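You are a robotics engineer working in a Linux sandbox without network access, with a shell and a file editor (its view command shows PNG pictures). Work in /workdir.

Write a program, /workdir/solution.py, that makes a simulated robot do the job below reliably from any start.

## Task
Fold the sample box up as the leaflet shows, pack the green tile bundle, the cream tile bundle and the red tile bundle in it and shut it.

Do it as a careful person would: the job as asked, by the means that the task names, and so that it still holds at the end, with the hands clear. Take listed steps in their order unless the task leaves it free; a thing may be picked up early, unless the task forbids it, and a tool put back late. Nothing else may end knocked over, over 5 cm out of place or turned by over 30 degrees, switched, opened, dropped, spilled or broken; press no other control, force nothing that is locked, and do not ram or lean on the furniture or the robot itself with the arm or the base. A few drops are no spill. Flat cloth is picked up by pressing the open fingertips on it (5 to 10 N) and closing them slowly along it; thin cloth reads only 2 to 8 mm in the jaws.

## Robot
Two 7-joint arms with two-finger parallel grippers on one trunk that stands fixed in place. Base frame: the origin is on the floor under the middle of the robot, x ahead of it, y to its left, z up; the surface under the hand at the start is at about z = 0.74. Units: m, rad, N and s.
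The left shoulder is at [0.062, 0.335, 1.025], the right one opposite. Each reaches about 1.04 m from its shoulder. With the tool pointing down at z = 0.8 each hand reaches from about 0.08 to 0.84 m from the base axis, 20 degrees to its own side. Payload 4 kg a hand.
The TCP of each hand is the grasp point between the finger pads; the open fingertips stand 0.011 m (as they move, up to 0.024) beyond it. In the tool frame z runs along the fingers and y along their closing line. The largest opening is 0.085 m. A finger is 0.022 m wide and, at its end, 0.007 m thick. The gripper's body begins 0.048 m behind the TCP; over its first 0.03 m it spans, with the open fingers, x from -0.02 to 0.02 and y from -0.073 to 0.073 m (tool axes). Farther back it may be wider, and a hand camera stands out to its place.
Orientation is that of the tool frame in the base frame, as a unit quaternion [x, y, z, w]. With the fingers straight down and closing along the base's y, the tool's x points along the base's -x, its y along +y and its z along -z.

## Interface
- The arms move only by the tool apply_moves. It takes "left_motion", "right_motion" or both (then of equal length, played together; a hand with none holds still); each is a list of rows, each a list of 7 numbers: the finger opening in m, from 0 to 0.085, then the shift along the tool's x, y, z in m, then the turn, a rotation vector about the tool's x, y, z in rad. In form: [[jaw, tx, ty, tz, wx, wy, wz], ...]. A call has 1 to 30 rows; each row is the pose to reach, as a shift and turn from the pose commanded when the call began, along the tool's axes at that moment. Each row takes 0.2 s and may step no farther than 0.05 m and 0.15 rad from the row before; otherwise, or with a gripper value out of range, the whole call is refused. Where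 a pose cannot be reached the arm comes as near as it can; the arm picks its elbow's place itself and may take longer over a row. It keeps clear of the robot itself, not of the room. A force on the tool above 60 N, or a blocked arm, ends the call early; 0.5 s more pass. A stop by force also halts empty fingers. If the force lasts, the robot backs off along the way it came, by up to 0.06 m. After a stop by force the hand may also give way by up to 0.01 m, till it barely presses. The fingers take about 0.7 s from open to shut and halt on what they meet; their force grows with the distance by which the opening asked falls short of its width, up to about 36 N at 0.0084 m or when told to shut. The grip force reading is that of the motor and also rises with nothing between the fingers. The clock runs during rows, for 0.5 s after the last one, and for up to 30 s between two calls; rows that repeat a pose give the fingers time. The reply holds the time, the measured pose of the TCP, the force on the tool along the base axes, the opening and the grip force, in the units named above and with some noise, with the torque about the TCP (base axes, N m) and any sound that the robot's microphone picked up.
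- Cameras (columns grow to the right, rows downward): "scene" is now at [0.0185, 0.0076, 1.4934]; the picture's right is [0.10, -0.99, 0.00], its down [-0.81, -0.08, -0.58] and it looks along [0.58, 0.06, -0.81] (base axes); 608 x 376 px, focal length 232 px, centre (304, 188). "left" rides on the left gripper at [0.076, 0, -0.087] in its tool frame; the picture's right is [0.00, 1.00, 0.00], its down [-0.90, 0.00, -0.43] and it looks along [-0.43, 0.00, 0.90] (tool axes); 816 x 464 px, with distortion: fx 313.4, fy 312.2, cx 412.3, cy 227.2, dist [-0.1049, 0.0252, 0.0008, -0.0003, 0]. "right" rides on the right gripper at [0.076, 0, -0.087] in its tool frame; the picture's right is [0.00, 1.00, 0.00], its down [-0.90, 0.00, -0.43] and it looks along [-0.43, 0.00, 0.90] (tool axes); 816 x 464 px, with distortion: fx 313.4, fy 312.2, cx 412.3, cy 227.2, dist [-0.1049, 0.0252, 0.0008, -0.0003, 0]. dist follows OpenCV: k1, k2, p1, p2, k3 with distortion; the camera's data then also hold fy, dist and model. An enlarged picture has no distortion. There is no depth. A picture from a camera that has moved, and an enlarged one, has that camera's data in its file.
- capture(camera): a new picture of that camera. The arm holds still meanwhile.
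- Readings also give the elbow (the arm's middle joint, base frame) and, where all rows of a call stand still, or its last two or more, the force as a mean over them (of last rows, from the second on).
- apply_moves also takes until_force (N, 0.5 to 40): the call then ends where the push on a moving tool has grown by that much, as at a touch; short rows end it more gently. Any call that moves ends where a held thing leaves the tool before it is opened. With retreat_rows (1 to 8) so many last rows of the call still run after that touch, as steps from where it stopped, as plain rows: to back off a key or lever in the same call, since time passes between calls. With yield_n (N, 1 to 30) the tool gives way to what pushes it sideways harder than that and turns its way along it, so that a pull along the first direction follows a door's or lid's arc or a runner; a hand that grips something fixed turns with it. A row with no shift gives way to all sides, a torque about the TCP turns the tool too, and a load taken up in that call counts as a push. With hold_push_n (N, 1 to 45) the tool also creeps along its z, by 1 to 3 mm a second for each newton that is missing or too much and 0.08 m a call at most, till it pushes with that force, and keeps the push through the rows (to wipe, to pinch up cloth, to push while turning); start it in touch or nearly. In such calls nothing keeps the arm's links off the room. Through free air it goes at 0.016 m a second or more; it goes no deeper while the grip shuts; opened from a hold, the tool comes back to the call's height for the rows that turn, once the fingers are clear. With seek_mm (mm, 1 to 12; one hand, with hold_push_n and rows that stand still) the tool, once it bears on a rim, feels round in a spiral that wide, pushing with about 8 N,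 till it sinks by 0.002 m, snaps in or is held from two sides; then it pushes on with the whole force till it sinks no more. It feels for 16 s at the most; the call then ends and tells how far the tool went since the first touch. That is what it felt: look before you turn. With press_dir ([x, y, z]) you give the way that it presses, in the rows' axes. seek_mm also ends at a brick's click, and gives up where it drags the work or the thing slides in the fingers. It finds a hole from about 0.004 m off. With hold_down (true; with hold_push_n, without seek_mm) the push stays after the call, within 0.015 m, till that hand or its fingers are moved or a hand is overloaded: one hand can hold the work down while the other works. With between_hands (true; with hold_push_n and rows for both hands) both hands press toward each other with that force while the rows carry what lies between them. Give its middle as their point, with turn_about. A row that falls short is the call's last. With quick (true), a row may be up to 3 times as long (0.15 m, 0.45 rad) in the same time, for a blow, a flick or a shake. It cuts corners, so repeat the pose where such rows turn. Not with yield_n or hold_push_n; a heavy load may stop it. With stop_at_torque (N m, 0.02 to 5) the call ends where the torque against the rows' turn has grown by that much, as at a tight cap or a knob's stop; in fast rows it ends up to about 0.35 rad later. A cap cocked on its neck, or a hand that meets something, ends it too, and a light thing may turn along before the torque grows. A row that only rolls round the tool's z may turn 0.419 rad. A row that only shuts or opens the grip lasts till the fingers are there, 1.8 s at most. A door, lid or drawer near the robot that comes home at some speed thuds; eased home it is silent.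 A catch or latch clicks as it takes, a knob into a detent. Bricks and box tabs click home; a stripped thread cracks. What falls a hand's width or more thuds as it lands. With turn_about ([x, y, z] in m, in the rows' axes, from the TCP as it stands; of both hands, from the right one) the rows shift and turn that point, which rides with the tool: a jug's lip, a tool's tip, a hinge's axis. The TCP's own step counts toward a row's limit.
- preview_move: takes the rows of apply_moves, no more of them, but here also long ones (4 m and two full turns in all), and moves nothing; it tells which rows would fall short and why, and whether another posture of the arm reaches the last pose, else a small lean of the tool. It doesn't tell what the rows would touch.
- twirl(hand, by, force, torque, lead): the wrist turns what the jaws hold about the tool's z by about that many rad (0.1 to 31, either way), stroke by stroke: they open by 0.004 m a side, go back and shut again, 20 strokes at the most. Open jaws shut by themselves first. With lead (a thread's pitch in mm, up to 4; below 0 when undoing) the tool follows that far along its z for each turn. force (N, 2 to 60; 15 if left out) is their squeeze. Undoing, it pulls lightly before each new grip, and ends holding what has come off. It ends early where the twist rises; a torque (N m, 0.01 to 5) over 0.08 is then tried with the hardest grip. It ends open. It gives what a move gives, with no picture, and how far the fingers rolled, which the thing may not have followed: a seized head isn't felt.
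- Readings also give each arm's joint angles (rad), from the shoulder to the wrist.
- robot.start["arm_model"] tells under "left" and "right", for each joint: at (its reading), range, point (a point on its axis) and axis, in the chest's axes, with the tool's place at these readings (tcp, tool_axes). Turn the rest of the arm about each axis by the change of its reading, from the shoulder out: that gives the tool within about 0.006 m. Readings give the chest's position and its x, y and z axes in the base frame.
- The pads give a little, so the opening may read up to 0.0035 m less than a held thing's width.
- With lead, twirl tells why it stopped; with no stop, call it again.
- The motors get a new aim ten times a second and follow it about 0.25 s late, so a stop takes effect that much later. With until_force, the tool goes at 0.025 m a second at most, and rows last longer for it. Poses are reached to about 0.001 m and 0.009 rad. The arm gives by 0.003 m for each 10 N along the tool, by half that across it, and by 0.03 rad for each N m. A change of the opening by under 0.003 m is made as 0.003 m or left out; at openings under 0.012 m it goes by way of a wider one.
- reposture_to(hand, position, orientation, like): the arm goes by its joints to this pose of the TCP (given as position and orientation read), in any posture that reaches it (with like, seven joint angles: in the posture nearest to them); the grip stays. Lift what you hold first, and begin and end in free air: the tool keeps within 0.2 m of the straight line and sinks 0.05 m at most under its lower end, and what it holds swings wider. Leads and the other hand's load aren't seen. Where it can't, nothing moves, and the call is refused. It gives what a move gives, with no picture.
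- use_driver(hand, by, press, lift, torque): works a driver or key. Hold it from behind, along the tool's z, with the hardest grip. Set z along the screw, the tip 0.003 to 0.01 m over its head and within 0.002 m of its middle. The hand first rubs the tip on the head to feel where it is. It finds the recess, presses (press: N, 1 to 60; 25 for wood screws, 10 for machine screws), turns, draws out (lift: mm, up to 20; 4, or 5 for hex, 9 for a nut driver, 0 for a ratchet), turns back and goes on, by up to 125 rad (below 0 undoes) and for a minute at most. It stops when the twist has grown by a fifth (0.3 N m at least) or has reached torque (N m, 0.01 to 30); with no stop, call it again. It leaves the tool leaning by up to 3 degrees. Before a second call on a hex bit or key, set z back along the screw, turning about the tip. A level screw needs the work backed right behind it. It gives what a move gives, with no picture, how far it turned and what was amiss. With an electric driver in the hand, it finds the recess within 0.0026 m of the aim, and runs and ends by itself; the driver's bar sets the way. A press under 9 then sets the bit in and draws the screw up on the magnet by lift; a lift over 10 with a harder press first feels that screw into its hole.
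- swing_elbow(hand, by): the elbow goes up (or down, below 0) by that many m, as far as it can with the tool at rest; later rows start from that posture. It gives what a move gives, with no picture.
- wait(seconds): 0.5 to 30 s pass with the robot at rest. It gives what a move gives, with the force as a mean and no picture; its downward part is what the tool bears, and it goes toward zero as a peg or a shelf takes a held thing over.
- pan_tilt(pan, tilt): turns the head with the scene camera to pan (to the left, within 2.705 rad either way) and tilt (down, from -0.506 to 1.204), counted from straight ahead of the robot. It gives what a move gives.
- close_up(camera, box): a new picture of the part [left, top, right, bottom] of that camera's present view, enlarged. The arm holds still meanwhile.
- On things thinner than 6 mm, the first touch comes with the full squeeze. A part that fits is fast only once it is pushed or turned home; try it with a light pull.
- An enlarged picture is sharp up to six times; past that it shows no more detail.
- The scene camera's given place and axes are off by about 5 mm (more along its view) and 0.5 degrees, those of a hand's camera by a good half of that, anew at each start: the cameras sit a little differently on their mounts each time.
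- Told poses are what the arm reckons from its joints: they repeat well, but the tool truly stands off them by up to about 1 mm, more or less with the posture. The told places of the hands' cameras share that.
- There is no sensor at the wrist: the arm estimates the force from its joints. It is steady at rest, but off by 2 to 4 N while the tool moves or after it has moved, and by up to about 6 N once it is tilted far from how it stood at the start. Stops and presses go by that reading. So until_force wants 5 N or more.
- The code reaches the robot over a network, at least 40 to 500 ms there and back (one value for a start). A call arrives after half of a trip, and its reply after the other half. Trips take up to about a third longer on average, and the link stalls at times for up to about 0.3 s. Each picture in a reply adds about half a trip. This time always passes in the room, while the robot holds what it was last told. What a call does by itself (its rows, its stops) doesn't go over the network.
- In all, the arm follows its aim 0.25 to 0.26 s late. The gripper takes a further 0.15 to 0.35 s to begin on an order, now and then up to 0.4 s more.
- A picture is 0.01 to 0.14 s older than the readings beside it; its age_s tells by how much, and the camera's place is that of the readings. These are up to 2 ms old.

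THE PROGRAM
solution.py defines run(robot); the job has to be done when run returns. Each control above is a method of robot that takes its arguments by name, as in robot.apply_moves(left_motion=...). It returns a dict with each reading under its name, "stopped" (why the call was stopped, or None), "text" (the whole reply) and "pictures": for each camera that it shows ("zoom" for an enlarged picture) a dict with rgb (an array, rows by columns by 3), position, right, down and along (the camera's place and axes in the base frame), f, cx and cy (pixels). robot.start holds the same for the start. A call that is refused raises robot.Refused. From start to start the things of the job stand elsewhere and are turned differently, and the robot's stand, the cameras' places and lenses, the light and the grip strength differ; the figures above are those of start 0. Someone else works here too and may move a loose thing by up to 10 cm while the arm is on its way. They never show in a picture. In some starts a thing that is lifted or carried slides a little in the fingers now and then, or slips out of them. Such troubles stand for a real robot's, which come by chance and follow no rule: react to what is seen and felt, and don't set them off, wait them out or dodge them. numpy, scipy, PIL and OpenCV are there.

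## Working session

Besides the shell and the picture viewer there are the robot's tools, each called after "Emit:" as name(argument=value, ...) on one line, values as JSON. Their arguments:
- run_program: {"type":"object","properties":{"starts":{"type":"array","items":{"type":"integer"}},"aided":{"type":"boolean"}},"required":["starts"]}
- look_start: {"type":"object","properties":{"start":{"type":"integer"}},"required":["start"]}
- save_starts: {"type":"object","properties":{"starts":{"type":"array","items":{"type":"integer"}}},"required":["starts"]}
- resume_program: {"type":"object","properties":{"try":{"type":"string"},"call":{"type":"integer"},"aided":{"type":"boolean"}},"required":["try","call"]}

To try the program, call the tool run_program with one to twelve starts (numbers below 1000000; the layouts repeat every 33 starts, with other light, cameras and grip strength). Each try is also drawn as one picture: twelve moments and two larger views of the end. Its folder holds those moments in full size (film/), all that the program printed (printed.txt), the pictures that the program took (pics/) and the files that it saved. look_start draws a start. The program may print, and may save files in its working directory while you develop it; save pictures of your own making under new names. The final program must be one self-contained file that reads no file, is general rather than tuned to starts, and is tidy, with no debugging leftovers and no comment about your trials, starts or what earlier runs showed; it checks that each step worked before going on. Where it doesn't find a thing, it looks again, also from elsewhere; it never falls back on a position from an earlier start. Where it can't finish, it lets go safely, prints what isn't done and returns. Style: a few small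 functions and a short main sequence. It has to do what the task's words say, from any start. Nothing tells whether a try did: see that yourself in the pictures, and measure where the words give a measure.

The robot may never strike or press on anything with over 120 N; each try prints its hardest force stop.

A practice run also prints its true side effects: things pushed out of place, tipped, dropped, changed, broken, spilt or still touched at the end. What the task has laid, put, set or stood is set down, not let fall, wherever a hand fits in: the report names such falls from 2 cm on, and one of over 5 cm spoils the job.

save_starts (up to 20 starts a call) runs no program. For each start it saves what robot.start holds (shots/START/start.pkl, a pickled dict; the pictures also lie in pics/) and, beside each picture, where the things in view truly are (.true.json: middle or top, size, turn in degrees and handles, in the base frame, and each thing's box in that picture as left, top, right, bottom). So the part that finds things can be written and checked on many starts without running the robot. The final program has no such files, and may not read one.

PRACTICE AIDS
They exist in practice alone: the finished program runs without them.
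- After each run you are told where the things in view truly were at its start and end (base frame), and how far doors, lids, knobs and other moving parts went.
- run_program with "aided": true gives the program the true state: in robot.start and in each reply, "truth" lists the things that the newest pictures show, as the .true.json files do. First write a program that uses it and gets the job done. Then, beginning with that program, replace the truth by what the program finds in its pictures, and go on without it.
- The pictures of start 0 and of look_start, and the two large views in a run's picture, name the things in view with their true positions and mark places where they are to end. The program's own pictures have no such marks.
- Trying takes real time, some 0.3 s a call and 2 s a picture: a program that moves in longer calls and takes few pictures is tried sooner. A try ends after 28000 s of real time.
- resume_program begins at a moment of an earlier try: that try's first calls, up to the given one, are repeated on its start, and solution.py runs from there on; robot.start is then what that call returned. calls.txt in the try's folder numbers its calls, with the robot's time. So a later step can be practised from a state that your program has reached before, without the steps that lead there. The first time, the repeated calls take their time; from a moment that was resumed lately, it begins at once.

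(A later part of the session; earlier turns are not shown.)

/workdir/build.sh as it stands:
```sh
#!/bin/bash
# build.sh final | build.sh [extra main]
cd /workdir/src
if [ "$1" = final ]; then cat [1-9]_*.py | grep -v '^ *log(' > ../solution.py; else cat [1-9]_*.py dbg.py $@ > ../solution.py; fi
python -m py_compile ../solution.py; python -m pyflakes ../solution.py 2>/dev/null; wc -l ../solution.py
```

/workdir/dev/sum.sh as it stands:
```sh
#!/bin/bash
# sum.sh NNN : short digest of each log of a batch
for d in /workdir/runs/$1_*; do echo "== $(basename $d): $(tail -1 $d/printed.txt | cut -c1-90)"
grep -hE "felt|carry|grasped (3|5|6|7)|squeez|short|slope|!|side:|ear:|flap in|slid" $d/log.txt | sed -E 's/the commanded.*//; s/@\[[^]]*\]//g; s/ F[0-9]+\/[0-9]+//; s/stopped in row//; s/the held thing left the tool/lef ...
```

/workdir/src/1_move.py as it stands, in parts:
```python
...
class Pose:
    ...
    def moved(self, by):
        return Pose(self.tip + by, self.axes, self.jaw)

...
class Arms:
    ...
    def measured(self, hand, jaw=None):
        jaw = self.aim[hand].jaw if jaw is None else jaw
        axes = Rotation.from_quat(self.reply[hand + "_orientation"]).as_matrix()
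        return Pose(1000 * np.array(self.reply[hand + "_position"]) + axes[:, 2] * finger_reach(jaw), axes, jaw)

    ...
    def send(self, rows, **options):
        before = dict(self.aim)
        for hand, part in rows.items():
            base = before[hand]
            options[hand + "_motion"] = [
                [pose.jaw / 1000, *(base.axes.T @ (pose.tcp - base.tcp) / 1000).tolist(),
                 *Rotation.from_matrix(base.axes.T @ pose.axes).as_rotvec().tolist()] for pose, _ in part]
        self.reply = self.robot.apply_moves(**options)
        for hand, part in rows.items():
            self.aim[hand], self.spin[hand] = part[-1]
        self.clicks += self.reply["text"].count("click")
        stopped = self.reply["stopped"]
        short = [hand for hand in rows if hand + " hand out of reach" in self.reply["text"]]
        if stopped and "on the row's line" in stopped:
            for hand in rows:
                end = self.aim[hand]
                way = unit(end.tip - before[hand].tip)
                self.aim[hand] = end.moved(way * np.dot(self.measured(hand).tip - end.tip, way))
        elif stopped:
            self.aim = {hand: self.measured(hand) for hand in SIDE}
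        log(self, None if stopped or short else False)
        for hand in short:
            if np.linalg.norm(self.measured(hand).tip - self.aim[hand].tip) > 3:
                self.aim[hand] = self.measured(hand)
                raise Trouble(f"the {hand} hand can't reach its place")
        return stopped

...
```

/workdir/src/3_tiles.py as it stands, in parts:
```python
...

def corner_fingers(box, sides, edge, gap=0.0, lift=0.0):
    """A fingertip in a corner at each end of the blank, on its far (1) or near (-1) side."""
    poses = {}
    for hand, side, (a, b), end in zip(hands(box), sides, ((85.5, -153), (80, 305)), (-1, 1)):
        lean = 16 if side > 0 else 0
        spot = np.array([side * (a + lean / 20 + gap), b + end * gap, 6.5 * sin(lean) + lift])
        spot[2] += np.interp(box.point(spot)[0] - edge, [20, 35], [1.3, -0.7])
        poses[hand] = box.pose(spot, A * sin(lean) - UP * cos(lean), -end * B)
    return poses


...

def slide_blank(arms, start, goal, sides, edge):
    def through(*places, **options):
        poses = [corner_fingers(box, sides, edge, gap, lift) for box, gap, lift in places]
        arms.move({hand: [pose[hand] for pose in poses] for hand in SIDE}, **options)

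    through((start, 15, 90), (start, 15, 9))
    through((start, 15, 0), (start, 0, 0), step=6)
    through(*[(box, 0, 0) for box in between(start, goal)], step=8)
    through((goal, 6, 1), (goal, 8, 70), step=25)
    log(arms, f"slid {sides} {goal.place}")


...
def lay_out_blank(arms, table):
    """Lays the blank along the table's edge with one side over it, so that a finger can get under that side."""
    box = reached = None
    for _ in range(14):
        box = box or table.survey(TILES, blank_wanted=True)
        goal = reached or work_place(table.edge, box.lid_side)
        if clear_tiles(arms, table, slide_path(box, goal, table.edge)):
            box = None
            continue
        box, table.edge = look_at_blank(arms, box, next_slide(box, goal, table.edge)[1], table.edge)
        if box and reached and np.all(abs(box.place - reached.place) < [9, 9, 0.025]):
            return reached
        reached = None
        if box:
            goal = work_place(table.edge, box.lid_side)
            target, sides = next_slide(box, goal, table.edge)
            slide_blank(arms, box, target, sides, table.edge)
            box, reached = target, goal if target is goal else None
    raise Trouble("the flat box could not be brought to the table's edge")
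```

Emit:
run_program(starts=[72,17], aided=true)

```text
start 72: the program ran to its end; ended at 95 s after 32 calls; force stops 0; side effects: none; picture: runs/066_start72/film.png
truly, at the start (base frame, m): sample box middle [0.6, 0.118, 0.741], turned -167.0 degrees; green tile bundle middle [0.602, 0.345, 0.749], turned -165.0 degrees; sample box inside top [0.601, 0.116, 0.743], turned -167.0 degrees; cream tile bundle middle [0.812, 0.347, 0.749], turned 64.0 degrees; red tile bundle middle [0.645, -0.297, 0.749], turned 133.0 degrees; sample box right lid wing middle [0.554, -0.121, 0.741], turned to 0.0 degrees (shut 90.0, open 0.0); sample box right back ear middle [0.52, -0.015, 0.741], turned to 0.0 degrees (shut 90.0, open 0.0); sample box right front ear middle [0.471, 0.204, 0.741], turned to -0.0 degrees (shut 90.0, open 0.0); sample box inner wall middle [0.563, 0.283, 0.741], turned to -0.0 degrees (shut 90.0, open 0.0); sample box right side middle [0.496, 0.095, 0.741], turned to -0.0 degrees (shut 90.0, open 0.0); sample box lid middle [0.648, -0.096, 0.741], turned to 0.0 degrees (shut 90.0, open 0.0); sample box wall top middle [0.57, 0.256, 0.741], turned to -0.0 degrees (shut 90.0, open 0.0); sample box back wall middle [0.625, 0.008, 0.741], turned to -0.0 degrees (shut 90.0, open 0.0); sample box front wall middle [0.576, 0.227, 0.741], turned to -0.0 degrees (shut 90.0, open 0.0); sample box lid flap middle [0.67, -0.196, 0.741], turned to 0.0 degrees (shut 90.0, open 0.0); sample box left front ear middle [0.68, 0.251, 0.741], turned to -0.0 degrees (shut 90.0, open 0.0)
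truly, at the end (base frame, m): sample box middle [0.6, 0.118, 0.741], turned -167.0 degrees; green tile bundle middle [0.602, 0.345, 0.749], turned -165.0 degrees; sample box inside top [0.601, 0.116, 0.743], turned -167.0 degrees; cream tile bundle middle [0.812, 0.347, 0.749], turned 64.0 degrees; red tile bundle middle [0.645, -0.297, 0.749], turned 133.0 degrees; sample box inner wall middle [0.563, 0.283, 0.741], turned to -0.0 degrees (shut 90.0, open 0.0); sample box wall top middle [0.57, 0.256, 0.741], turned to -0.0 degrees (shut 90.0, open 0.0); sample box front wall middle [0.576, 0.227, 0.741], turned to -0.0 degrees (shut 90.0, open 0.0); sample box left front ear middle [0.68, 0.251, 0.741], turned to -0.0 degrees (shut 90.0, open 0.0); sample box right front ear middle [0.471, 0.204, 0.741], turned to -0.0 degrees (shut 90.0, open 0.0); sample box lid flap middle [0.67, -0.196, 0.741], turned to 0.0 degrees (shut 90.0, open 0.0); sample box right lid wing middle [0.554, -0.121, 0.741], turned to 0.0 degrees (shut 90.0, open 0.0); sample box left side middle [0.705, 0.141, 0.741], turned to -0.0 degrees (shut 90.0, open 0.0); sample box right side middle [0.496, 0.095, 0.741], turned to -0.0 degrees (shut 90.0, open 0.0); sample box lid middle [0.648, -0.096, 0.741], turned to 0.0 degrees (shut 90.0, open 0.0); sample box left lid wing middle [0.743, -0.078, 0.741], turned to 0.0 degrees (shut 90.0, open 0.0)
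truly, parts that move: sample box right lid wing turns from 90 (shut) to 0 (open) degrees: 0 at the start, 0 to 0 on the way, 0 at the end; sample box right back ear turns from 90 (shut) to 0 (open) degrees: 0 at the start, 0 to 0 on the way, 0 at the end; sample box right front ear turns from 90 (shut) to 0 (open) degrees: -0 at the start, -0 to -0 on the way, -0 at the end; sample box inner wall turns from 90 (shut) to 0 (open) degrees: -0 at the start, -0 to -0 on the way, -0 at the end; sample box right side turns from 90 (shut) to 0 (open) degrees: -0 at the start, -0 to -0 on the way, -0 at the end; sample box lid turns from 90 (shut) to 0 (open) degrees: 0 at the start, 0 to 0 on the way, 0 at the end; sample box wall top turns from 90 (shut) to 0 (open) degrees: -0 at the start, -0 to -0 on the way, -0 at the end; sample box back wall turns from 90 (shut) to 0 (open) degrees: -0 at the start, -0 to -0 on the way, -0 at the end
[True, False]
start left d [ 0.2 -0.2  0. ] max [0.5 0.6 0.8] r [ 2.  4. -2.]
start right d [ 0.1  0.1 -0.1] max [0.3 0.3 0.6] r [ 0.4 -0.4 -2. ]
stopped in row 1 (left hand): the force on the tool changed by as much as was asked; the commanded pose now lies on the row's line, as far along as the tool got [-0.8, 0.4, 1.3]
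stop left d [ 0.4  0.2 -1. ] max [0.9 0.8 1.9] r [ 1.6  4.  -2. ]
stop right d [-0.1  0.3 -0.4] max [1.3 0.7 0.7] r [ 0.  -0.8 -2. ]
stopped in row 1 (left hand): the force on the tool changed by as much as was asked; the commanded pose now lies on the row's line, as far along as the tool got [-0.5, 1.5, 0.4]
stop left d [ 0.2  0.2 -1. ] max [0.6 1.1 1.5] r [ 1.6  3.6 -2. ]
stop right d [-0.   0.2 -0.3] max [0.6 0.6 1.1] r [ 0.  -0.8 -2. ]
stopped in row 1 (left hand): the force on the tool changed by as much as was asked; the commanded pose now lies on the row's line, as far along as the tool got [-1.0, 0.8, 0.4]
stop left d [ 0.1  0.1 -1.2] max [0.7 0.5 2.3] r [ 2.   4.  -1.6]
stop right d [ 0.1 -0.   0.1] max [0.7 0.4 0.8] r [ 0.  -0.8 -2. ]

start 17: the program ran to its end; ended at 92 s after 32 calls; force stops 0; side effects: none; picture: runs/066_start17/film.png
truly, at the start (base frame, m): sample box middle [0.54, 0.127, 0.741], turned -173.0 degrees; green tile bundle middle [0.548, 0.365, 0.749], turned -149.0 degrees; sample box inside top [0.54, 0.125, 0.743], turned -173.0 degrees; cream tile bundle middle [0.645, 0.355, 0.749], turned 58.0 degrees; red tile bundle middle [0.424, -0.441, 0.749], turned -126.0 degrees; sample box right lid wing middle [0.472, -0.106, 0.741], turned to 0.0 degrees (shut 90.0, open 0.0); sample box right back ear middle [0.448, 0.003, 0.741], turned to 0.0 degrees (shut 90.0, open 0.0); sample box lid middle [0.567, -0.091, 0.741], turned to 0.0 degrees (shut 90.0, open 0.0); sample box back wall middle [0.554, 0.015, 0.741], turned to -0.0 degrees (shut 90.0, open 0.0); sample box lid flap middle [0.58, -0.192, 0.741], turned to 0.0 degrees (shut 90.0, open 0.0); sample box inner wall middle [0.518, 0.295,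 0.741], turned to -0.0 degrees (shut 90.0, open 0.0); sample box right side middle [0.433, 0.113, 0.741], turned to -0.0 degrees (shut 90.0, open 0.0); sample box right front ear middle [0.42, 0.225, 0.741], turned to -0.0 degrees (shut 90.0, open 0.0); sample box wall top middle [0.522, 0.267, 0.741], turned to -0.0 degrees (shut 90.0, open 0.0); sample box left lid wing middle [0.664, -0.082, 0.741], turned to 0.0 degrees (shut 90.0, open 0.0); sample box front wall middle [0.526, 0.238, 0.741], turned to -0.0 degrees (shut 90.0, open 0.0)
truly, at the end (base frame, m): sample box middle [0.54, 0.127, 0.741], turned -173.0 degrees; green tile bundle middle [0.548, 0.365, 0.749], turned -149.0 degrees; sample box inside top [0.54, 0.125, 0.743], turned -173.0 degrees; cream tile bundle middle [0.645, 0.355, 0.749], turned 58.0 degrees; red tile bundle middle [0.424, -0.441, 0.749], turned -126.0 degrees; sample box inner wall middle [0.518, 0.295, 0.741], turned to -0.0 degrees (shut 90.0, open 0.0); sample box wall top middle [0.522, 0.267, 0.741], turned to -0.0 degrees (shut 90.0, open 0.0); sample box front wall middle [0.526, 0.238, 0.741], turned to -0.0 degrees (shut 90.0, open 0.0); sample box left front ear middle [0.632, 0.252, 0.741], turned to -0.0 degrees (shut 90.0, open 0.0); sample box lid flap middle [0.58, -0.192, 0.741], turned to 0.0 degrees (shut 90.0, open 0.0); sample box right front ear middle [0.42, 0.225, 0.741], turned to -0.0 degrees (shut 90.0, open 0.0); sample box left side middle [0.646, 0.14, 0.741], turned to -0.0 degrees (shut 90.0, open 0.0); sample box right lid wing middle [0.472, -0.106, 0.741], turned to 0.0 degrees (shut 90.0, open 0.0); sample box lid middle [0.567, -0.091, 0.741], turned to 0.0 degrees (shut 90.0, open 0.0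); sample box right side middle [0.433, 0.113, 0.741], turned to -0.0 degrees (shut 90.0, open 0.0); sample box left lid wing middle [0.664, -0.082, 0.741], turned to 0.0 degrees (shut 90.0, open 0.0)
truly, parts that move: sample box right lid wing turns from 90 (shut) to 0 (open) degrees: 0 at the start, 0 to 0 on the way, 0 at the end; sample box right back ear turns from 90 (shut) to 0 (open) degrees: 0 at the start, 0 to 0 on the way, 0 at the end; sample box lid turns from 90 (shut) to 0 (open) degrees: 0 at the start, 0 to 0 on the way, 0 at the end; sample box back wall turns from 90 (shut) to 0 (open) degrees: -0 at the start, -0 to -0 on the way, -0 at the end; sample box lid flap turns from 90 (shut) to 0 (open) degrees: 0 at the start, 0 to 0 on the way, 0 at the end; sample box inner wall turns from 90 (shut) to 0 (open) degrees: -0 at the start, -0 to -0 on the way, -0 at the end; sample box right side turns from 90 (shut) to 0 (open) degrees: -0 at the start, -0 to -0 on the way, -0 at the end; sample box right front ear turns from 90 (shut) to 0 (open) degrees: -0 at the start, -0 to -0 on the way, -0 at the end
[True, False]
start left d [0.2 0.3 0.5] max [0.9 1.  1. ] r [ 0.8  2.  -2. ]
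start right d [0.5 0.  0.3] max [1.  0.5 1.2] r [-4.   3.6 -4. ]
stopped in row 1 (left hand): the force on the tool changed by as much as was asked; the commanded pose now lies on the row's line, as far along as the tool got [1.2, -1.8, 2.5]
stop left d [ 0.2  0.3 -1.2] max [1.1 0.6 1.8] r [ 1.6  2.4 -1.2]
stop right d [ 0.4 -0.3  0.1] max [1.3 1.  0.9] r [-4.   4.  -4.4]
stopped in row 1 (left hand): the force on the tool changed by as much as was asked; the commanded pose now lies on the row's line, as far along as the tool got [0.8, -0.7, 2.2]
stop left d [-0.2  0.1 -1. ] max [0.8 0.6 1.9] r [ 2.   2.4 -1.6]
stop right d [ 0.9 -0.1 -0.1] max [2.1 1.3 0.7] r [-4.   3.6 -4. ]
stopped in row 1 (left hand): the force on the tool changed by as much as was asked; the commanded pose now lies on the row's line, as far along as the tool got [-0.2, 0.9, 1.7]
stop left d [ 0.3  0.4 -0.8] max [0.8 1.  1.6] r [ 0.8  1.6 -2. ]
stop right d [ 0.2  0.1 -0.4] max [0.8 0.7 1.3] r [-4.  4. -4.]
```

```bash
cd /workdir && python - <<'EOF'
p='src/1_move.py'; s=open(p).read()
s=s.replace("self.aim[hand] = end.moved(way * np.dot(self.measured(hand).tip - end.tip, way))","self.aim[hand] = end.moved(way * (np.dot(self.measured(hand).tip - end.tip, way) + 1))")
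open(p,'w').write(s)
EOF
for d in runs/054_* runs/056_* runs/063_*; do [ $d = runs/063_start72 ] && continue; echo "== $d"; grep -hE "slid|blank" $d/log.txt | sed -E 's/ +/ /g; s/ edge.*//; s/: .*//; s/^[0-9]+ //' | tr '\n' '|'; echo; done
```

```text
== runs/054_start21
blank [599.3 -26.1] 102.4 0.93|slid (1, -1) [564.7 -70. 1.6]|blank [567.8 -70.8] 90.4 0.80|slid (1, 1) [513. -70. 1.6]|blank [511.3 -71.6] 90.0 0.91|
== runs/054_start23
blank [624.6 -27.8] -87.6 0.99|slid (1, 1) [512.5 -32.6 -1.5]|blank [514.9 -35.5] -87.0 1.00|slid (-1, 1) [513.8 70. -1.6]|blank [512. 53.4] -89.1 1.00|slid (-1, 1) [511.7 70. -1.6]|blank [511.4 71.7] -89.9 1.00|slid (1, 1) [468. 70. -1.6]|blank [466.7 72.3] -90.1 1.00|
== runs/054_start33
blank [551.2 43.3] -122.3 1.00|slid (1, -1) [463.1 70. -1.6]|blank [457. 71.] -93.5 1.00|slid (1, -1) [447.2 70. -1.6]|blank [448.1 69.5] -90.1 1.00|slid (1, 1) [421. 70. -1.6]|blank [420.6 69.4] -90.3 1.00|
== runs/054_start35
blank [613.4 20.2] 134.1 0.96|slid (1, -1) [535. -70. 1.6]|blank [522.4 -41. ] 94.5 1.00|slid (1, -1) [535. -70. 1.6]|blank [536.9 -70.5] 89.4 1.00|slid (1, 1) [515. -70. 1.6]|blank [515. -72.6] 90.2 1.00|
== runs/054_start57
blank [504.4 -41. ] 63.8 0.99|slid (-1, 1) [494.2 -70. 1.6]|blank [491.6 -72.3] 90.1 0.99|slid (1, 1) [421. -70. 1.6]|blank [419.9 -72.2] 90.3 1.00|
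== runs/054_start68
blank [612.3 21.1] 133.7 0.99|slid (1, -1) [530. -70. 1.6]|blank [520.6 -44.1] 99.0 0.99|slid (1, -1) [536. -70. 1.6]|blank [530. -62.3] 91.4 0.99|slid (1, 1) [515. -70. 1.6]|blank [512.7 -71.7] 90.3 1.00|
== runs/056_start26
blank [662.3 -58.5] -95.8 1.00|slid (1, -1) [646.2 70. -1.6]|blank [648. 70.8] -90.3 1.00|slid (1, 1) [569. 70. -1.6]|blank [569.2 71.5] -90.3 1.00|
== runs/056_start30
blank [653.4 189.3] -102.8 1.00|slid (1, -1) [617.7 70. -1.6]|blank [617. 68.7] -90.1 1.00|slid (1, 1) [568. 70. -1.6]|blank [565.8 70.2] -90.6 1.00|
== runs/056_start31
blank [686.1 217.9] -103.8 1.00|slid (1, -1) [647.6 70. -1.6]|blank [665.3 135.6] -95.6 1.00|blank [666. 135.6] -95.2 1.00|slid (1, -1) [651.4 70. -1.6]|blank [654.7 71. ] -90.0 1.00|slid (1, 1) [623. 70. -1.6]|blank [622.5 72. ] -90.4 1.00|
== runs/063_start0
blank [551.9 45. ] -122.0 0.97|slid (1, -1) [464.4 70. -1.6]|blank [459.3 72.2] -92.8 1.00|slid (1, 1) [423. 70. -1.6]|blank [422.4 72.8] -90.4 1.00|
== runs/063_start17
blank [537. 128.9] -83.1 1.00|slid (1, 1) [485. 122.6 -1.5]|blank [483.2 126.2] -84.0 1.00|slid (-1, 1) [481.1 70. -1.6]|blank [478.6 72.6] -90.7 1.00|slid (1, 1) [416. 70. -1.6]|blank [414.5 72.8] -90.9 1.00|
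== runs/063_start2
blank [612. 20.8] 135.2 0.99|slid (1, -1) [539. -70. 1.6]|blank [568.7 -29.1] 104.2 0.99|blank [567.2 -30. ] 104.0 0.99|slid (1, -1) [541. -70. 1.6]|blank [551.2 -52.3] 93.8 1.00|slid (1, -1) [541. -70. 1.6]|blank [541.1 -67. ] 90.4 1.00|slid (1, 1) [521. -70. 1.6]|blank [520.1 -71.1] 90.7 1.00|
== runs/063_start26
blank [662.2 -58.6] -95.8 1.00|slid (1, -1) [646.1 70. -1.6]|blank [647.6 70.8] -90.3 1.00|slid (1, 1) [570. 70. -1.6]|blank [569.6 71.8] -90.3 1.00|
== runs/063_start64
blank [683.8 219.4] -103.5 0.74|slid (1, -1) [652. 70. -1.6]|blank [628.5 61.9] -95.8 0.75|slid (1, -1) [642. 70. -1.6]|blank [637.1 65.1] -91.2 0.71|slid (1, 1) [622. 70. -1.6]|blank [621.6 72.5] -90.0 0.73|
```

```bash
cd /workdir && python - <<'EOF'
p='src/3_tiles.py'; s=open(p).read()
s=s.replace('''def corner_fingers(box, sides, edge, gap=0.0, lift=0.0):''','''def corner_fingers(box, sides, edge, gap, lift, depth=0.7):''')
s=s.replace("[20, 35], [1.3, -0.7])","[20, 35], [1.3, -depth])")
s=s.replace('''def slide_blank(arms, start, goal, sides, edge):
    def through(*places, **options):
        poses = [corner_fingers(box, sides, edge, gap, lift) for box, gap, lift in places]''','''def slide_blank(arms, start, goal, sides, edge, depth):
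    """Pushes the blank along with two fingertips that aim a depth below the table top, so as not to ride over it."""
    def through(*places, **options):
        poses = [corner_fingers(box, sides, edge, gap, lift, depth) for box, gap, lift in places]''')
s=s.replace('''    box = reached = None
    for _ in range(14):''','''    box = reached = None
    for attempt in range(16):''')
s=s.replace("slide_blank(arms, box, target, sides, table.edge)","slide_blank(arms, box, target, sides, table.edge, np.interp(attempt, [4, 9], [0.7, 2.7]))")
open(p,'w').write(s)
EOF
./build.sh; awk 'length>120' solution.py | cut -c1-80 | head
```

```text
1282 ../solution.py
SH={'right side':'RS','left side':'LS','front wall':'FW','wall top':'WT','inner 
            if (j[1]<0.25 or j[5]<0.12 or abs(j[4])>1.5 or max(abs(j[[0,2,4,6]])
        with open(f"look_{self.reply['time_s']:06.1f}_{camera}.pkl",'wb') as f: 
```

Emit:
run_program(starts=[72,35,31,48], aided=true)

```text
start 72: the program ran to its end; ended at 755 s after 271 calls; force stops 0; side effects: none; picture: runs/067_start72/film.png
truly, at the start (base frame, m): sample box middle [0.6, 0.118, 0.741], turned -167.0 degrees; green tile bundle middle [0.602, 0.345, 0.749], turned -165.0 degrees; sample box inside top [0.601, 0.116, 0.743], turned -167.0 degrees; cream tile bundle middle [0.812, 0.347, 0.749], turned 64.0 degrees; red tile bundle middle [0.645, -0.297, 0.749], turned 133.0 degrees; sample box right lid wing middle [0.554, -0.121, 0.741], turned to 0.0 degrees (shut 90.0, open 0.0); sample box right back ear middle [0.52, -0.015, 0.741], turned to 0.0 degrees (shut 90.0, open 0.0); sample box right front ear middle [0.471, 0.204, 0.741], turned to -0.0 degrees (shut 90.0, open 0.0); sample box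 inner wall middle [0.563, 0.283, 0.741], turned to -0.0 degrees (shut 90.0, open 0.0); sample box right side middle [0.496, 0.095, 0.741], turned to -0.0 degrees (shut 90.0, open 0.0); sample box lid middle [0.648, -0.096, 0.741], turned to 0.0 degrees (shut 90.0, open 0.0); sample box wall top middle [0.57, 0.256, 0.741], turned to -0.0 degrees (shut 90.0, open 0.0); sample box back wall middle [0.625, 0.008, 0.741], turned to -0.0 degrees (shut 90.0, open 0.0); sample box front wall middle [0.576, 0.227, 0.741], turned to -0.0 degrees (shut 90.0, open 0.0); sample box lid flap middle [0.67, -0.196, 0.741], turned to 0.0 degrees (shut 90.0, open 0.0); sample box left front ear middle [0.68, 0.251, 0.741], turned to -0.0 degrees (shut 90.0, open 0.0)
truly, at the end (base frame, m): sample box middle [0.521, 0.071, 0.741], turned -180.0 degrees; green tile bundle middle [0.552, 0.094, 0.752], turned -180.0 degrees; sample box inside top [0.521, 0.069, 0.743], turned -180.0 degrees; cream tile bundle middle [0.493, 0.093, 0.752], turned 90.0 degrees
truly, parts that move: sample box right lid wing turns from 90 (shut) to 0 (open) degrees: 0 at the start, -0.1 to 159.5 on the way, 94.7 at the end; sample box right back ear turns from 90 (shut) to 0 (open) degrees: 0 at the start, -27.9 to 145.1 on the way, 89.5 at the end; sample box right front ear turns from 90 (shut) to 0 (open) degrees: -0 at the start, -28 to 147 on the way, 89.6 at the end; sample box inner wall turns from 90 (shut) to 0 (open) degrees: -0 at the start, -0 to 108.2 on the way, 91 at the end; sample box right side turns from 90 (shut) to 0 (open) degrees: -0 at the start, -0.4 to 146.8 on the way, 89.9 at the end; sample box lid turns from 90 (shut) to 0 (open) degrees: 0 at the start, -2.1 to 92.8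 on the way, 92.8 at the end; sample box wall top turns from 90 (shut) to 0 (open) degrees: -0 at the start, -0.1 to 98.2 on the way, 88.2 at the end; sample box back wall turns from 90 (shut) to 0 (open) degrees: -0 at the start, -1.7 to 90.5 on the way, 88.8 at the end
The box is folded, packed and shut.

start 35: the program ran to its end; ended at 714 s after 254 calls; force stops 0; side effects: none; picture: runs/067_start35/film.png
truly, at the start (base frame, m): sample box middle [0.612, 0.021, 0.741], turned 45.0 degrees; green tile bundle middle [0.724, 0.412, 0.749], turned -120.0 degrees; sample box inside top [0.61, 0.022, 0.743], turned 45.0 degrees; cream tile bundle middle [0.886, 0.205, 0.749], turned -5.0 degrees; red tile bundle middle [0.734, -0.358, 0.749], turned -16.0 degrees; sample box right lid wing middle [0.524, 0.248, 0.741], turned to 0.0 degrees (shut 90.0, open 0.0); sample box lid middle [0.457, 0.177, 0.741], turned to -0.0 degrees (shut 90.0, open 0.0); sample box lid flap middle [0.385, 0.25, 0.741], turned to -0.0 degrees (shut 90.0, open 0.0); sample box left front ear middle [0.615, -0.134, 0.741], turned to -0.0 degrees (shut 90.0, open 0.0); sample box left side middle [0.535, -0.054, 0.741], turned to 0.0 degrees (shut 90.0, open 0.0); sample box right back ear middle [0.609, 0.176, 0.741], turned to 0.0 degrees (shut 90.0, open 0.0); sample box back wall middle [0.533, 0.101, 0.741], turned to -0.0 degrees (shut 90.0, open 0.0); sample box left lid wing middle [0.386, 0.111, 0.741], turned to 0.0 degrees (shut 90.0, open 0.0); sample box left back ear middle [0.457, 0.025, 0.741], turned to 0.0 degrees (shut 90.0, open 0.0); sample box front wall middle [0.691, -0.059, 0.741], turned to -0.0 degrees (shut 90.0, open 0.0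); sample box wall top middle [0.711, -0.079, 0.741], turned to -0.0 degrees (shut 90.0, open 0.0)
truly, at the end (base frame, m): sample box middle [0.518, -0.071, 0.741], turned 0.0 degrees; green tile bundle middle [0.542, -0.093, 0.752], turned -91.0 degrees; sample box inside top [0.518, -0.069, 0.743], turned 0.0 degrees; cream tile bundle middle [0.483, -0.093, 0.752], turned 0.0 degrees
truly, parts that move: sample box right lid wing turns from 90 (shut) to 0 (open) degrees: 0 at the start, -0.1 to 157.7 on the way, 94.2 at the end; sample box lid turns from 90 (shut) to 0 (open) degrees: -0 at the start, -2.6 to 94.3 on the way, 94.3 at the end; sample box lid flap turns from 90 (shut) to 0 (open) degrees: -0 at the start, -0 to 102.2 on the way, 85.6 at the end; sample box left front ear turns from 90 (shut) to 0 (open) degrees: -0 at the start, -27.9 to 145.1 on the way, 89.6 at the end; sample box left side turns from 90 (shut) to 0 (open) degrees: 0 at the start, 0 to 146.7 on the way, 89.6 at the end; sample box right back ear turns from 90 (shut) to 0 (open) degrees: 0 at the start, -27.9 to 145 on the way, 89.5 at the end; sample box back wall turns from 90 (shut) to 0 (open) degrees: -0 at the start, -1.8 to 90.5 on the way, 88.1 at the end; sample box left lid wing turns from 90 (shut) to 0 (open) degrees: 0 at the start, -0.1 to 161.2 on the way, 94.6 at the end
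The box is folded, packed and shut.

start 31: the program ran to its end; ended at 668 s after 278 calls; force stops 0; side effects: none; picture: runs/067_start31/film.png
truly, at the start (base frame, m): sample box middle [0.683, 0.217, 0.741], turned 166.0 degrees; green tile bundle middle [0.722, 0.506, 0.749], turned 153.0 degrees; sample box inside top [0.682, 0.216, 0.743], turned 166.0 degrees; cream tile bundle middle [0.819, 0.421, 0.749], turned 20.0 degrees; red tile bundle middle [0.915, -0.238, 0.749], turned 180.0 degrees; sample box right lid wing middle [0.535, 0.024, 0.741], turned to 0.0 degrees (shut 90.0, open 0.0); sample box right front ear middle [0.606, 0.352, 0.741], turned to -0.0 degrees (shut 90.0, open 0.0); sample box right side middle [0.579, 0.243, 0.741], turned to -0.0 degrees (shut 90.0, open 0.0); sample box lid flap middle [0.605, -0.095, 0.741], turned to 0.0 degrees (shut 90.0, open 0.0); sample box right back ear middle [0.552, 0.134, 0.741], turned to 0.0 degrees (shut 90.0, open 0.0); sample box lid middle [0.63, 0.004, 0.741], turned to 0.0 degrees (shut 90.0, open 0.0); sample box front wall middle [0.71, 0.326, 0.741], turned to -0.0 degrees (shut 90.0, open 0.0); sample box wall top middle [0.717, 0.354, 0.741], turned to -0.0 degrees (shut 90.0, open 0.0); sample box inner wall middle [0.724, 0.382, 0.741], turned to -0.0 degrees (shut 90.0, open 0.0); sample box back wall middle [0.656, 0.108, 0.741], turned to -0.0 degrees (shut 90.0, open 0.0); sample box left lid wing middle [0.723, -0.022, 0.741], turned to 0.0 degrees (shut 90.0, open 0.0)
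truly, at the end (base frame, m): sample box middle [0.629, 0.072, 0.741], turned -180.0 degrees; green tile bundle middle [0.657, 0.095, 0.752], turned -180.0 degrees; sample box inside top [0.629, 0.07, 0.743], turned -180.0 degrees; cream tile bundle middle [0.598, 0.094, 0.752], turned 0.0 degrees
truly, parts that move: sample box right lid wing turns from 90 (shut) to 0 (open) degrees: 0 at the start, 0 to 161.2 on the way, 94.8 at the end; sample box right front ear turns from 90 (shut) to 0 (open) degrees: -0 at the start, -27.9 to 149 on the way, 89.6 at the end; sample box right side turns from 90 (shut) to 0 (open) degrees: -0 at the start, -0 to 146.6 on the way, 89.7 at the end; sample box lid flap turns from 90 (shut) to 0 (open) degrees: 0 at the start, 0 to 99.8 on the way, 85.8 at the end; sample box right back ear turns from 90 (shut) to 0 (open) degrees: 0 at the start, -27.9 to 145.8 on the way, 89.5 at the end; sample box lid turns from 90 (shut) to 0 (open) degrees: 0 at the start, -2.1 to 93.9 on the way, 93.9 at the end; sample box front wall turns from 90 (shut) to 0 (open) degrees: -0 at the start, -0 to 90.7 on the way, 89.5 at the end; sample box wall top turns from 90 (shut) to 0 (open) degrees: -0 at the start, -0 to 98.3 on the way, 86.2 at the end
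The box is folded, packed and shut.

start 48: the program ran to its end; ended at 726 s after 273 calls; force stops 0; side effects: none; picture: runs/067_start48/film.png
truly, at the start (base frame, m): sample box middle [0.543, -0.088, 0.741], turned 150.0 degrees; green tile bundle middle [0.507, 0.207, 0.749], turned -96.0 degrees; sample box inside top [0.542, -0.09, 0.743], turned 150.0 degrees; cream tile bundle middle [0.588, 0.288, 0.749], turned -66.0 degrees; red tile bundle middle [0.598, -0.533, 0.749], turned 40.0 degrees; sample box back wall middle [0.487, -0.186, 0.741], turned to -0.0 degrees (shut 90.0, open 0.0); sample box left back ear middle [0.58, -0.239, 0.741], turned to 0.0 degrees (shut 90.0, open 0.0); sample box lid middle [0.433, -0.278, 0.741], turned to 0.0 degrees (shut 90.0, open 0.0); sample box left lid wing middle [0.515, -0.33, 0.741], turned to 0.0 degrees (shut 90.0, open 0.0); sample box right back ear middle [0.394, -0.132, 0.741], turned to 0.0 degrees (shut 90.0, open 0.0); sample box right front ear middle [0.507, 0.063, 0.741], turned to -0.0 degrees (shut 90.0, open 0.0); sample box right lid wing middle [0.348, -0.233, 0.741], turned to 0.0 degrees (shut 90.0, open 0.0); sample box left side middle [0.636, -0.142, 0.741], turned to -0.0 degrees (shut 90.0, open 0.0); sample box right side middle [0.45, -0.035, 0.741], turned to -0.0 degrees (shut 90.0, open 0.0); sample box lid flap middle [0.382, -0.367, 0.741], turned to 0.0 degrees (shut 90.0, open 0.0); sample box wall top middle [0.614, 0.034, 0.741], turned to -0.0 degrees (shut 90.0, open 0.0)
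truly, at the end (base frame, m): sample box middle [0.42, 0.07, 0.741], turned -180.0 degrees; green tile bundle middle [0.449, 0.091, 0.752], turned -90.0 degrees; sample box inside top [0.42, 0.069, 0.743], turned -180.0 degrees; cream tile bundle middle [0.389, 0.091, 0.752], turned -90.0 degrees
truly, parts that move: sample box back wall turns from 90 (shut) to 0 (open) degrees: -0 at the start, -1.8 to 90.5 on the way, 87.7 at the end; sample box left back ear turns from 90 (shut) to 0 (open) degrees: 0 at the start, -36.3 to 146.2 on the way, 89.5 at the end; sample box lid turns from 90 (shut) to 0 (open) degrees: 0 at the start, -2.4 to 94.6 on the way, 94.6 at the end; sample box left lid wing turns from 90 (shut) to 0 (open) degrees: 0 at the start, 0 to 158.1 on the way, 94 at the end; sample box right back ear turns from 90 (shut) to 0 (open) degrees: 0 at the start, -48.7 to 145 on the way, 89.5 at the end; sample box right front ear turns from 90 (shut) to 0 (open) degrees: -0 at the start, -48.8 to 145.1 on the way, 89.6 at the end; sample box right lid wing turns from 90 (shut) to 0 (open) degrees: 0 at the start, -0.1 to 160.1 on the way, 95.3 at the end; sample box left side turns from 90 (shut) to 0 (open) degrees: -0 at the start, -0 to 148.9 on the way, 89.6 at the end
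The box is folded, packed and shut.
```

```bash
cd /workdir && cp -r src src_backup_067 && ./build.sh final && awk 'length>120' solution.py | wc -l; grep -nE "log\(|notes|truth|open\(|pickle|print\(" solution.py; python - <<'EOF'
import ast,re
src=open('/workdir/solution.py').read(); t=ast.parse(src)
names=[n.name for n in ast.walk(t) if isinstance(n,(ast.FunctionDef,ast.ClassDef))]+[x.id for n in t.body if isinstance(n,ast.Assign) for tt in n.targets for x in ast.walk(tt) if isinstance(x,ast.Name)]
for n in names:
    if len(re.findall(r'\b'+re.escape(n)+r'\b',src))<2: print('unused',n)
for f in ast.walk(t):
    if isinstance(f,ast.FunctionDef):
        used={x.id for x in ast.walk(f) if isinstance(x,ast.Name) and isinstance(x.ctx,ast.Load)}
        st={x.id for x in ast.walk(f) if isinstance(x,ast.Name) and isinstance(x.ctx,ast.Store)}|{a.arg for a in f.args.args}
        u=st-used-{'_','self'}
        if u: print(f.name,u)
        if f.end_lineno-f.lineno>24: print('long',f.name,f.end_lineno-f.lineno)
EOF
dev/sum.sh 067
```

```text
1200 ../solution.py
0
344:    red, green, blue = np.moveaxis(np.log(rgb + 12), -1, 0)
1180:            print(f"The {hand} hand could not be taken clear: {trouble}")
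1197:        print("The box is folded, packed and shut.")
1200:        print(f"Stopped because {trouble}. Not done: {', '.join(left_to_do)}.")
unused run
== 067_start31: The box is folded, packed and shut.
(1, -1)|(1, -1)|(1, 1)|felt 3.6:|felt 7.4:|side: RS=87|side: LS=85|ear: LFE=86|ear: RFE=87|! 261 2 (left hand): left; |! 264 2 (left hand): left; |squeezed 9.2: IW=109 WT=71|ear: LBE=86|ear: RBE=87|flap in: BW=86 LID=81 FL=100|lid 85 short 0.4: LID=86 FL=91|lid 93 short 1.0: LID=93 FL=86|shut, slope -1.0:|
== 067_start35: The box is folded, packed and shut.
(1, -1)|(1, -1)|(1, 1)|felt 1.3:|felt 6.3:|side: LS=87|side: RS=87|ear: RFE=85|ear: LFE=86|squeezed 9.2: IW=108 LFE=90 WT=72 |ear: RBE=86|ear: LBE=87|! 684 6 (left hand): left; |flap in: LID=81 FL=102|! 688 6 (left hand): left; |lid 85 short 0.1: LID=86 FL=92|lid 93 short 0.3: BW=89 LID=94 FL=86|shut, slope -3.0:|
== 067_start48: The box is folded, packed and shut.
(1, -1)|(1, -1)|(1, 1)|felt 3.1:|felt 5.3:|side: RS=90|side: LS=88|ear: LFE=87|ear: RFE=86|squeezed 9.3: IW=108 WT=72|ear: LBE=87|ear: RBE=86|! 560 1 (left hand): the force on the tool changed by as much as was asked; |flap in: BW=90 LID=74 FL=93 green cream red|lid 85 short 9.6: FL=90 |flap in: LID=83 FL=102|! 702 2 (right hand): left; |lid 85 short 1.5: BW=88 LID=86 FL=92|lid 93 short -0.1: LID=95 FL=85|shut, slope -1.0:|
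== 067_start72: The box is folded, packed and shut.
! unflipped [-0.761, 0.389, 0.009, 1.932, 0.0, 0.822, 0.773] : green cream red|(-1, 1)|(1, 1)|felt 3.7:|felt 6.9:|side: RS=88|side: LS=87|ear: LFE=85|ear: RFE=86|squeezed 9.2: IW=108 WT=72|ear: LBE=85|ear: RBE=86|flap in: BW=88 LID=81 FL=94 |lid 85 short 2.9: BW=90 FL=96|lid 93 short 1.4: LID=91 FL=89 |shut, slope -1.0:|
```

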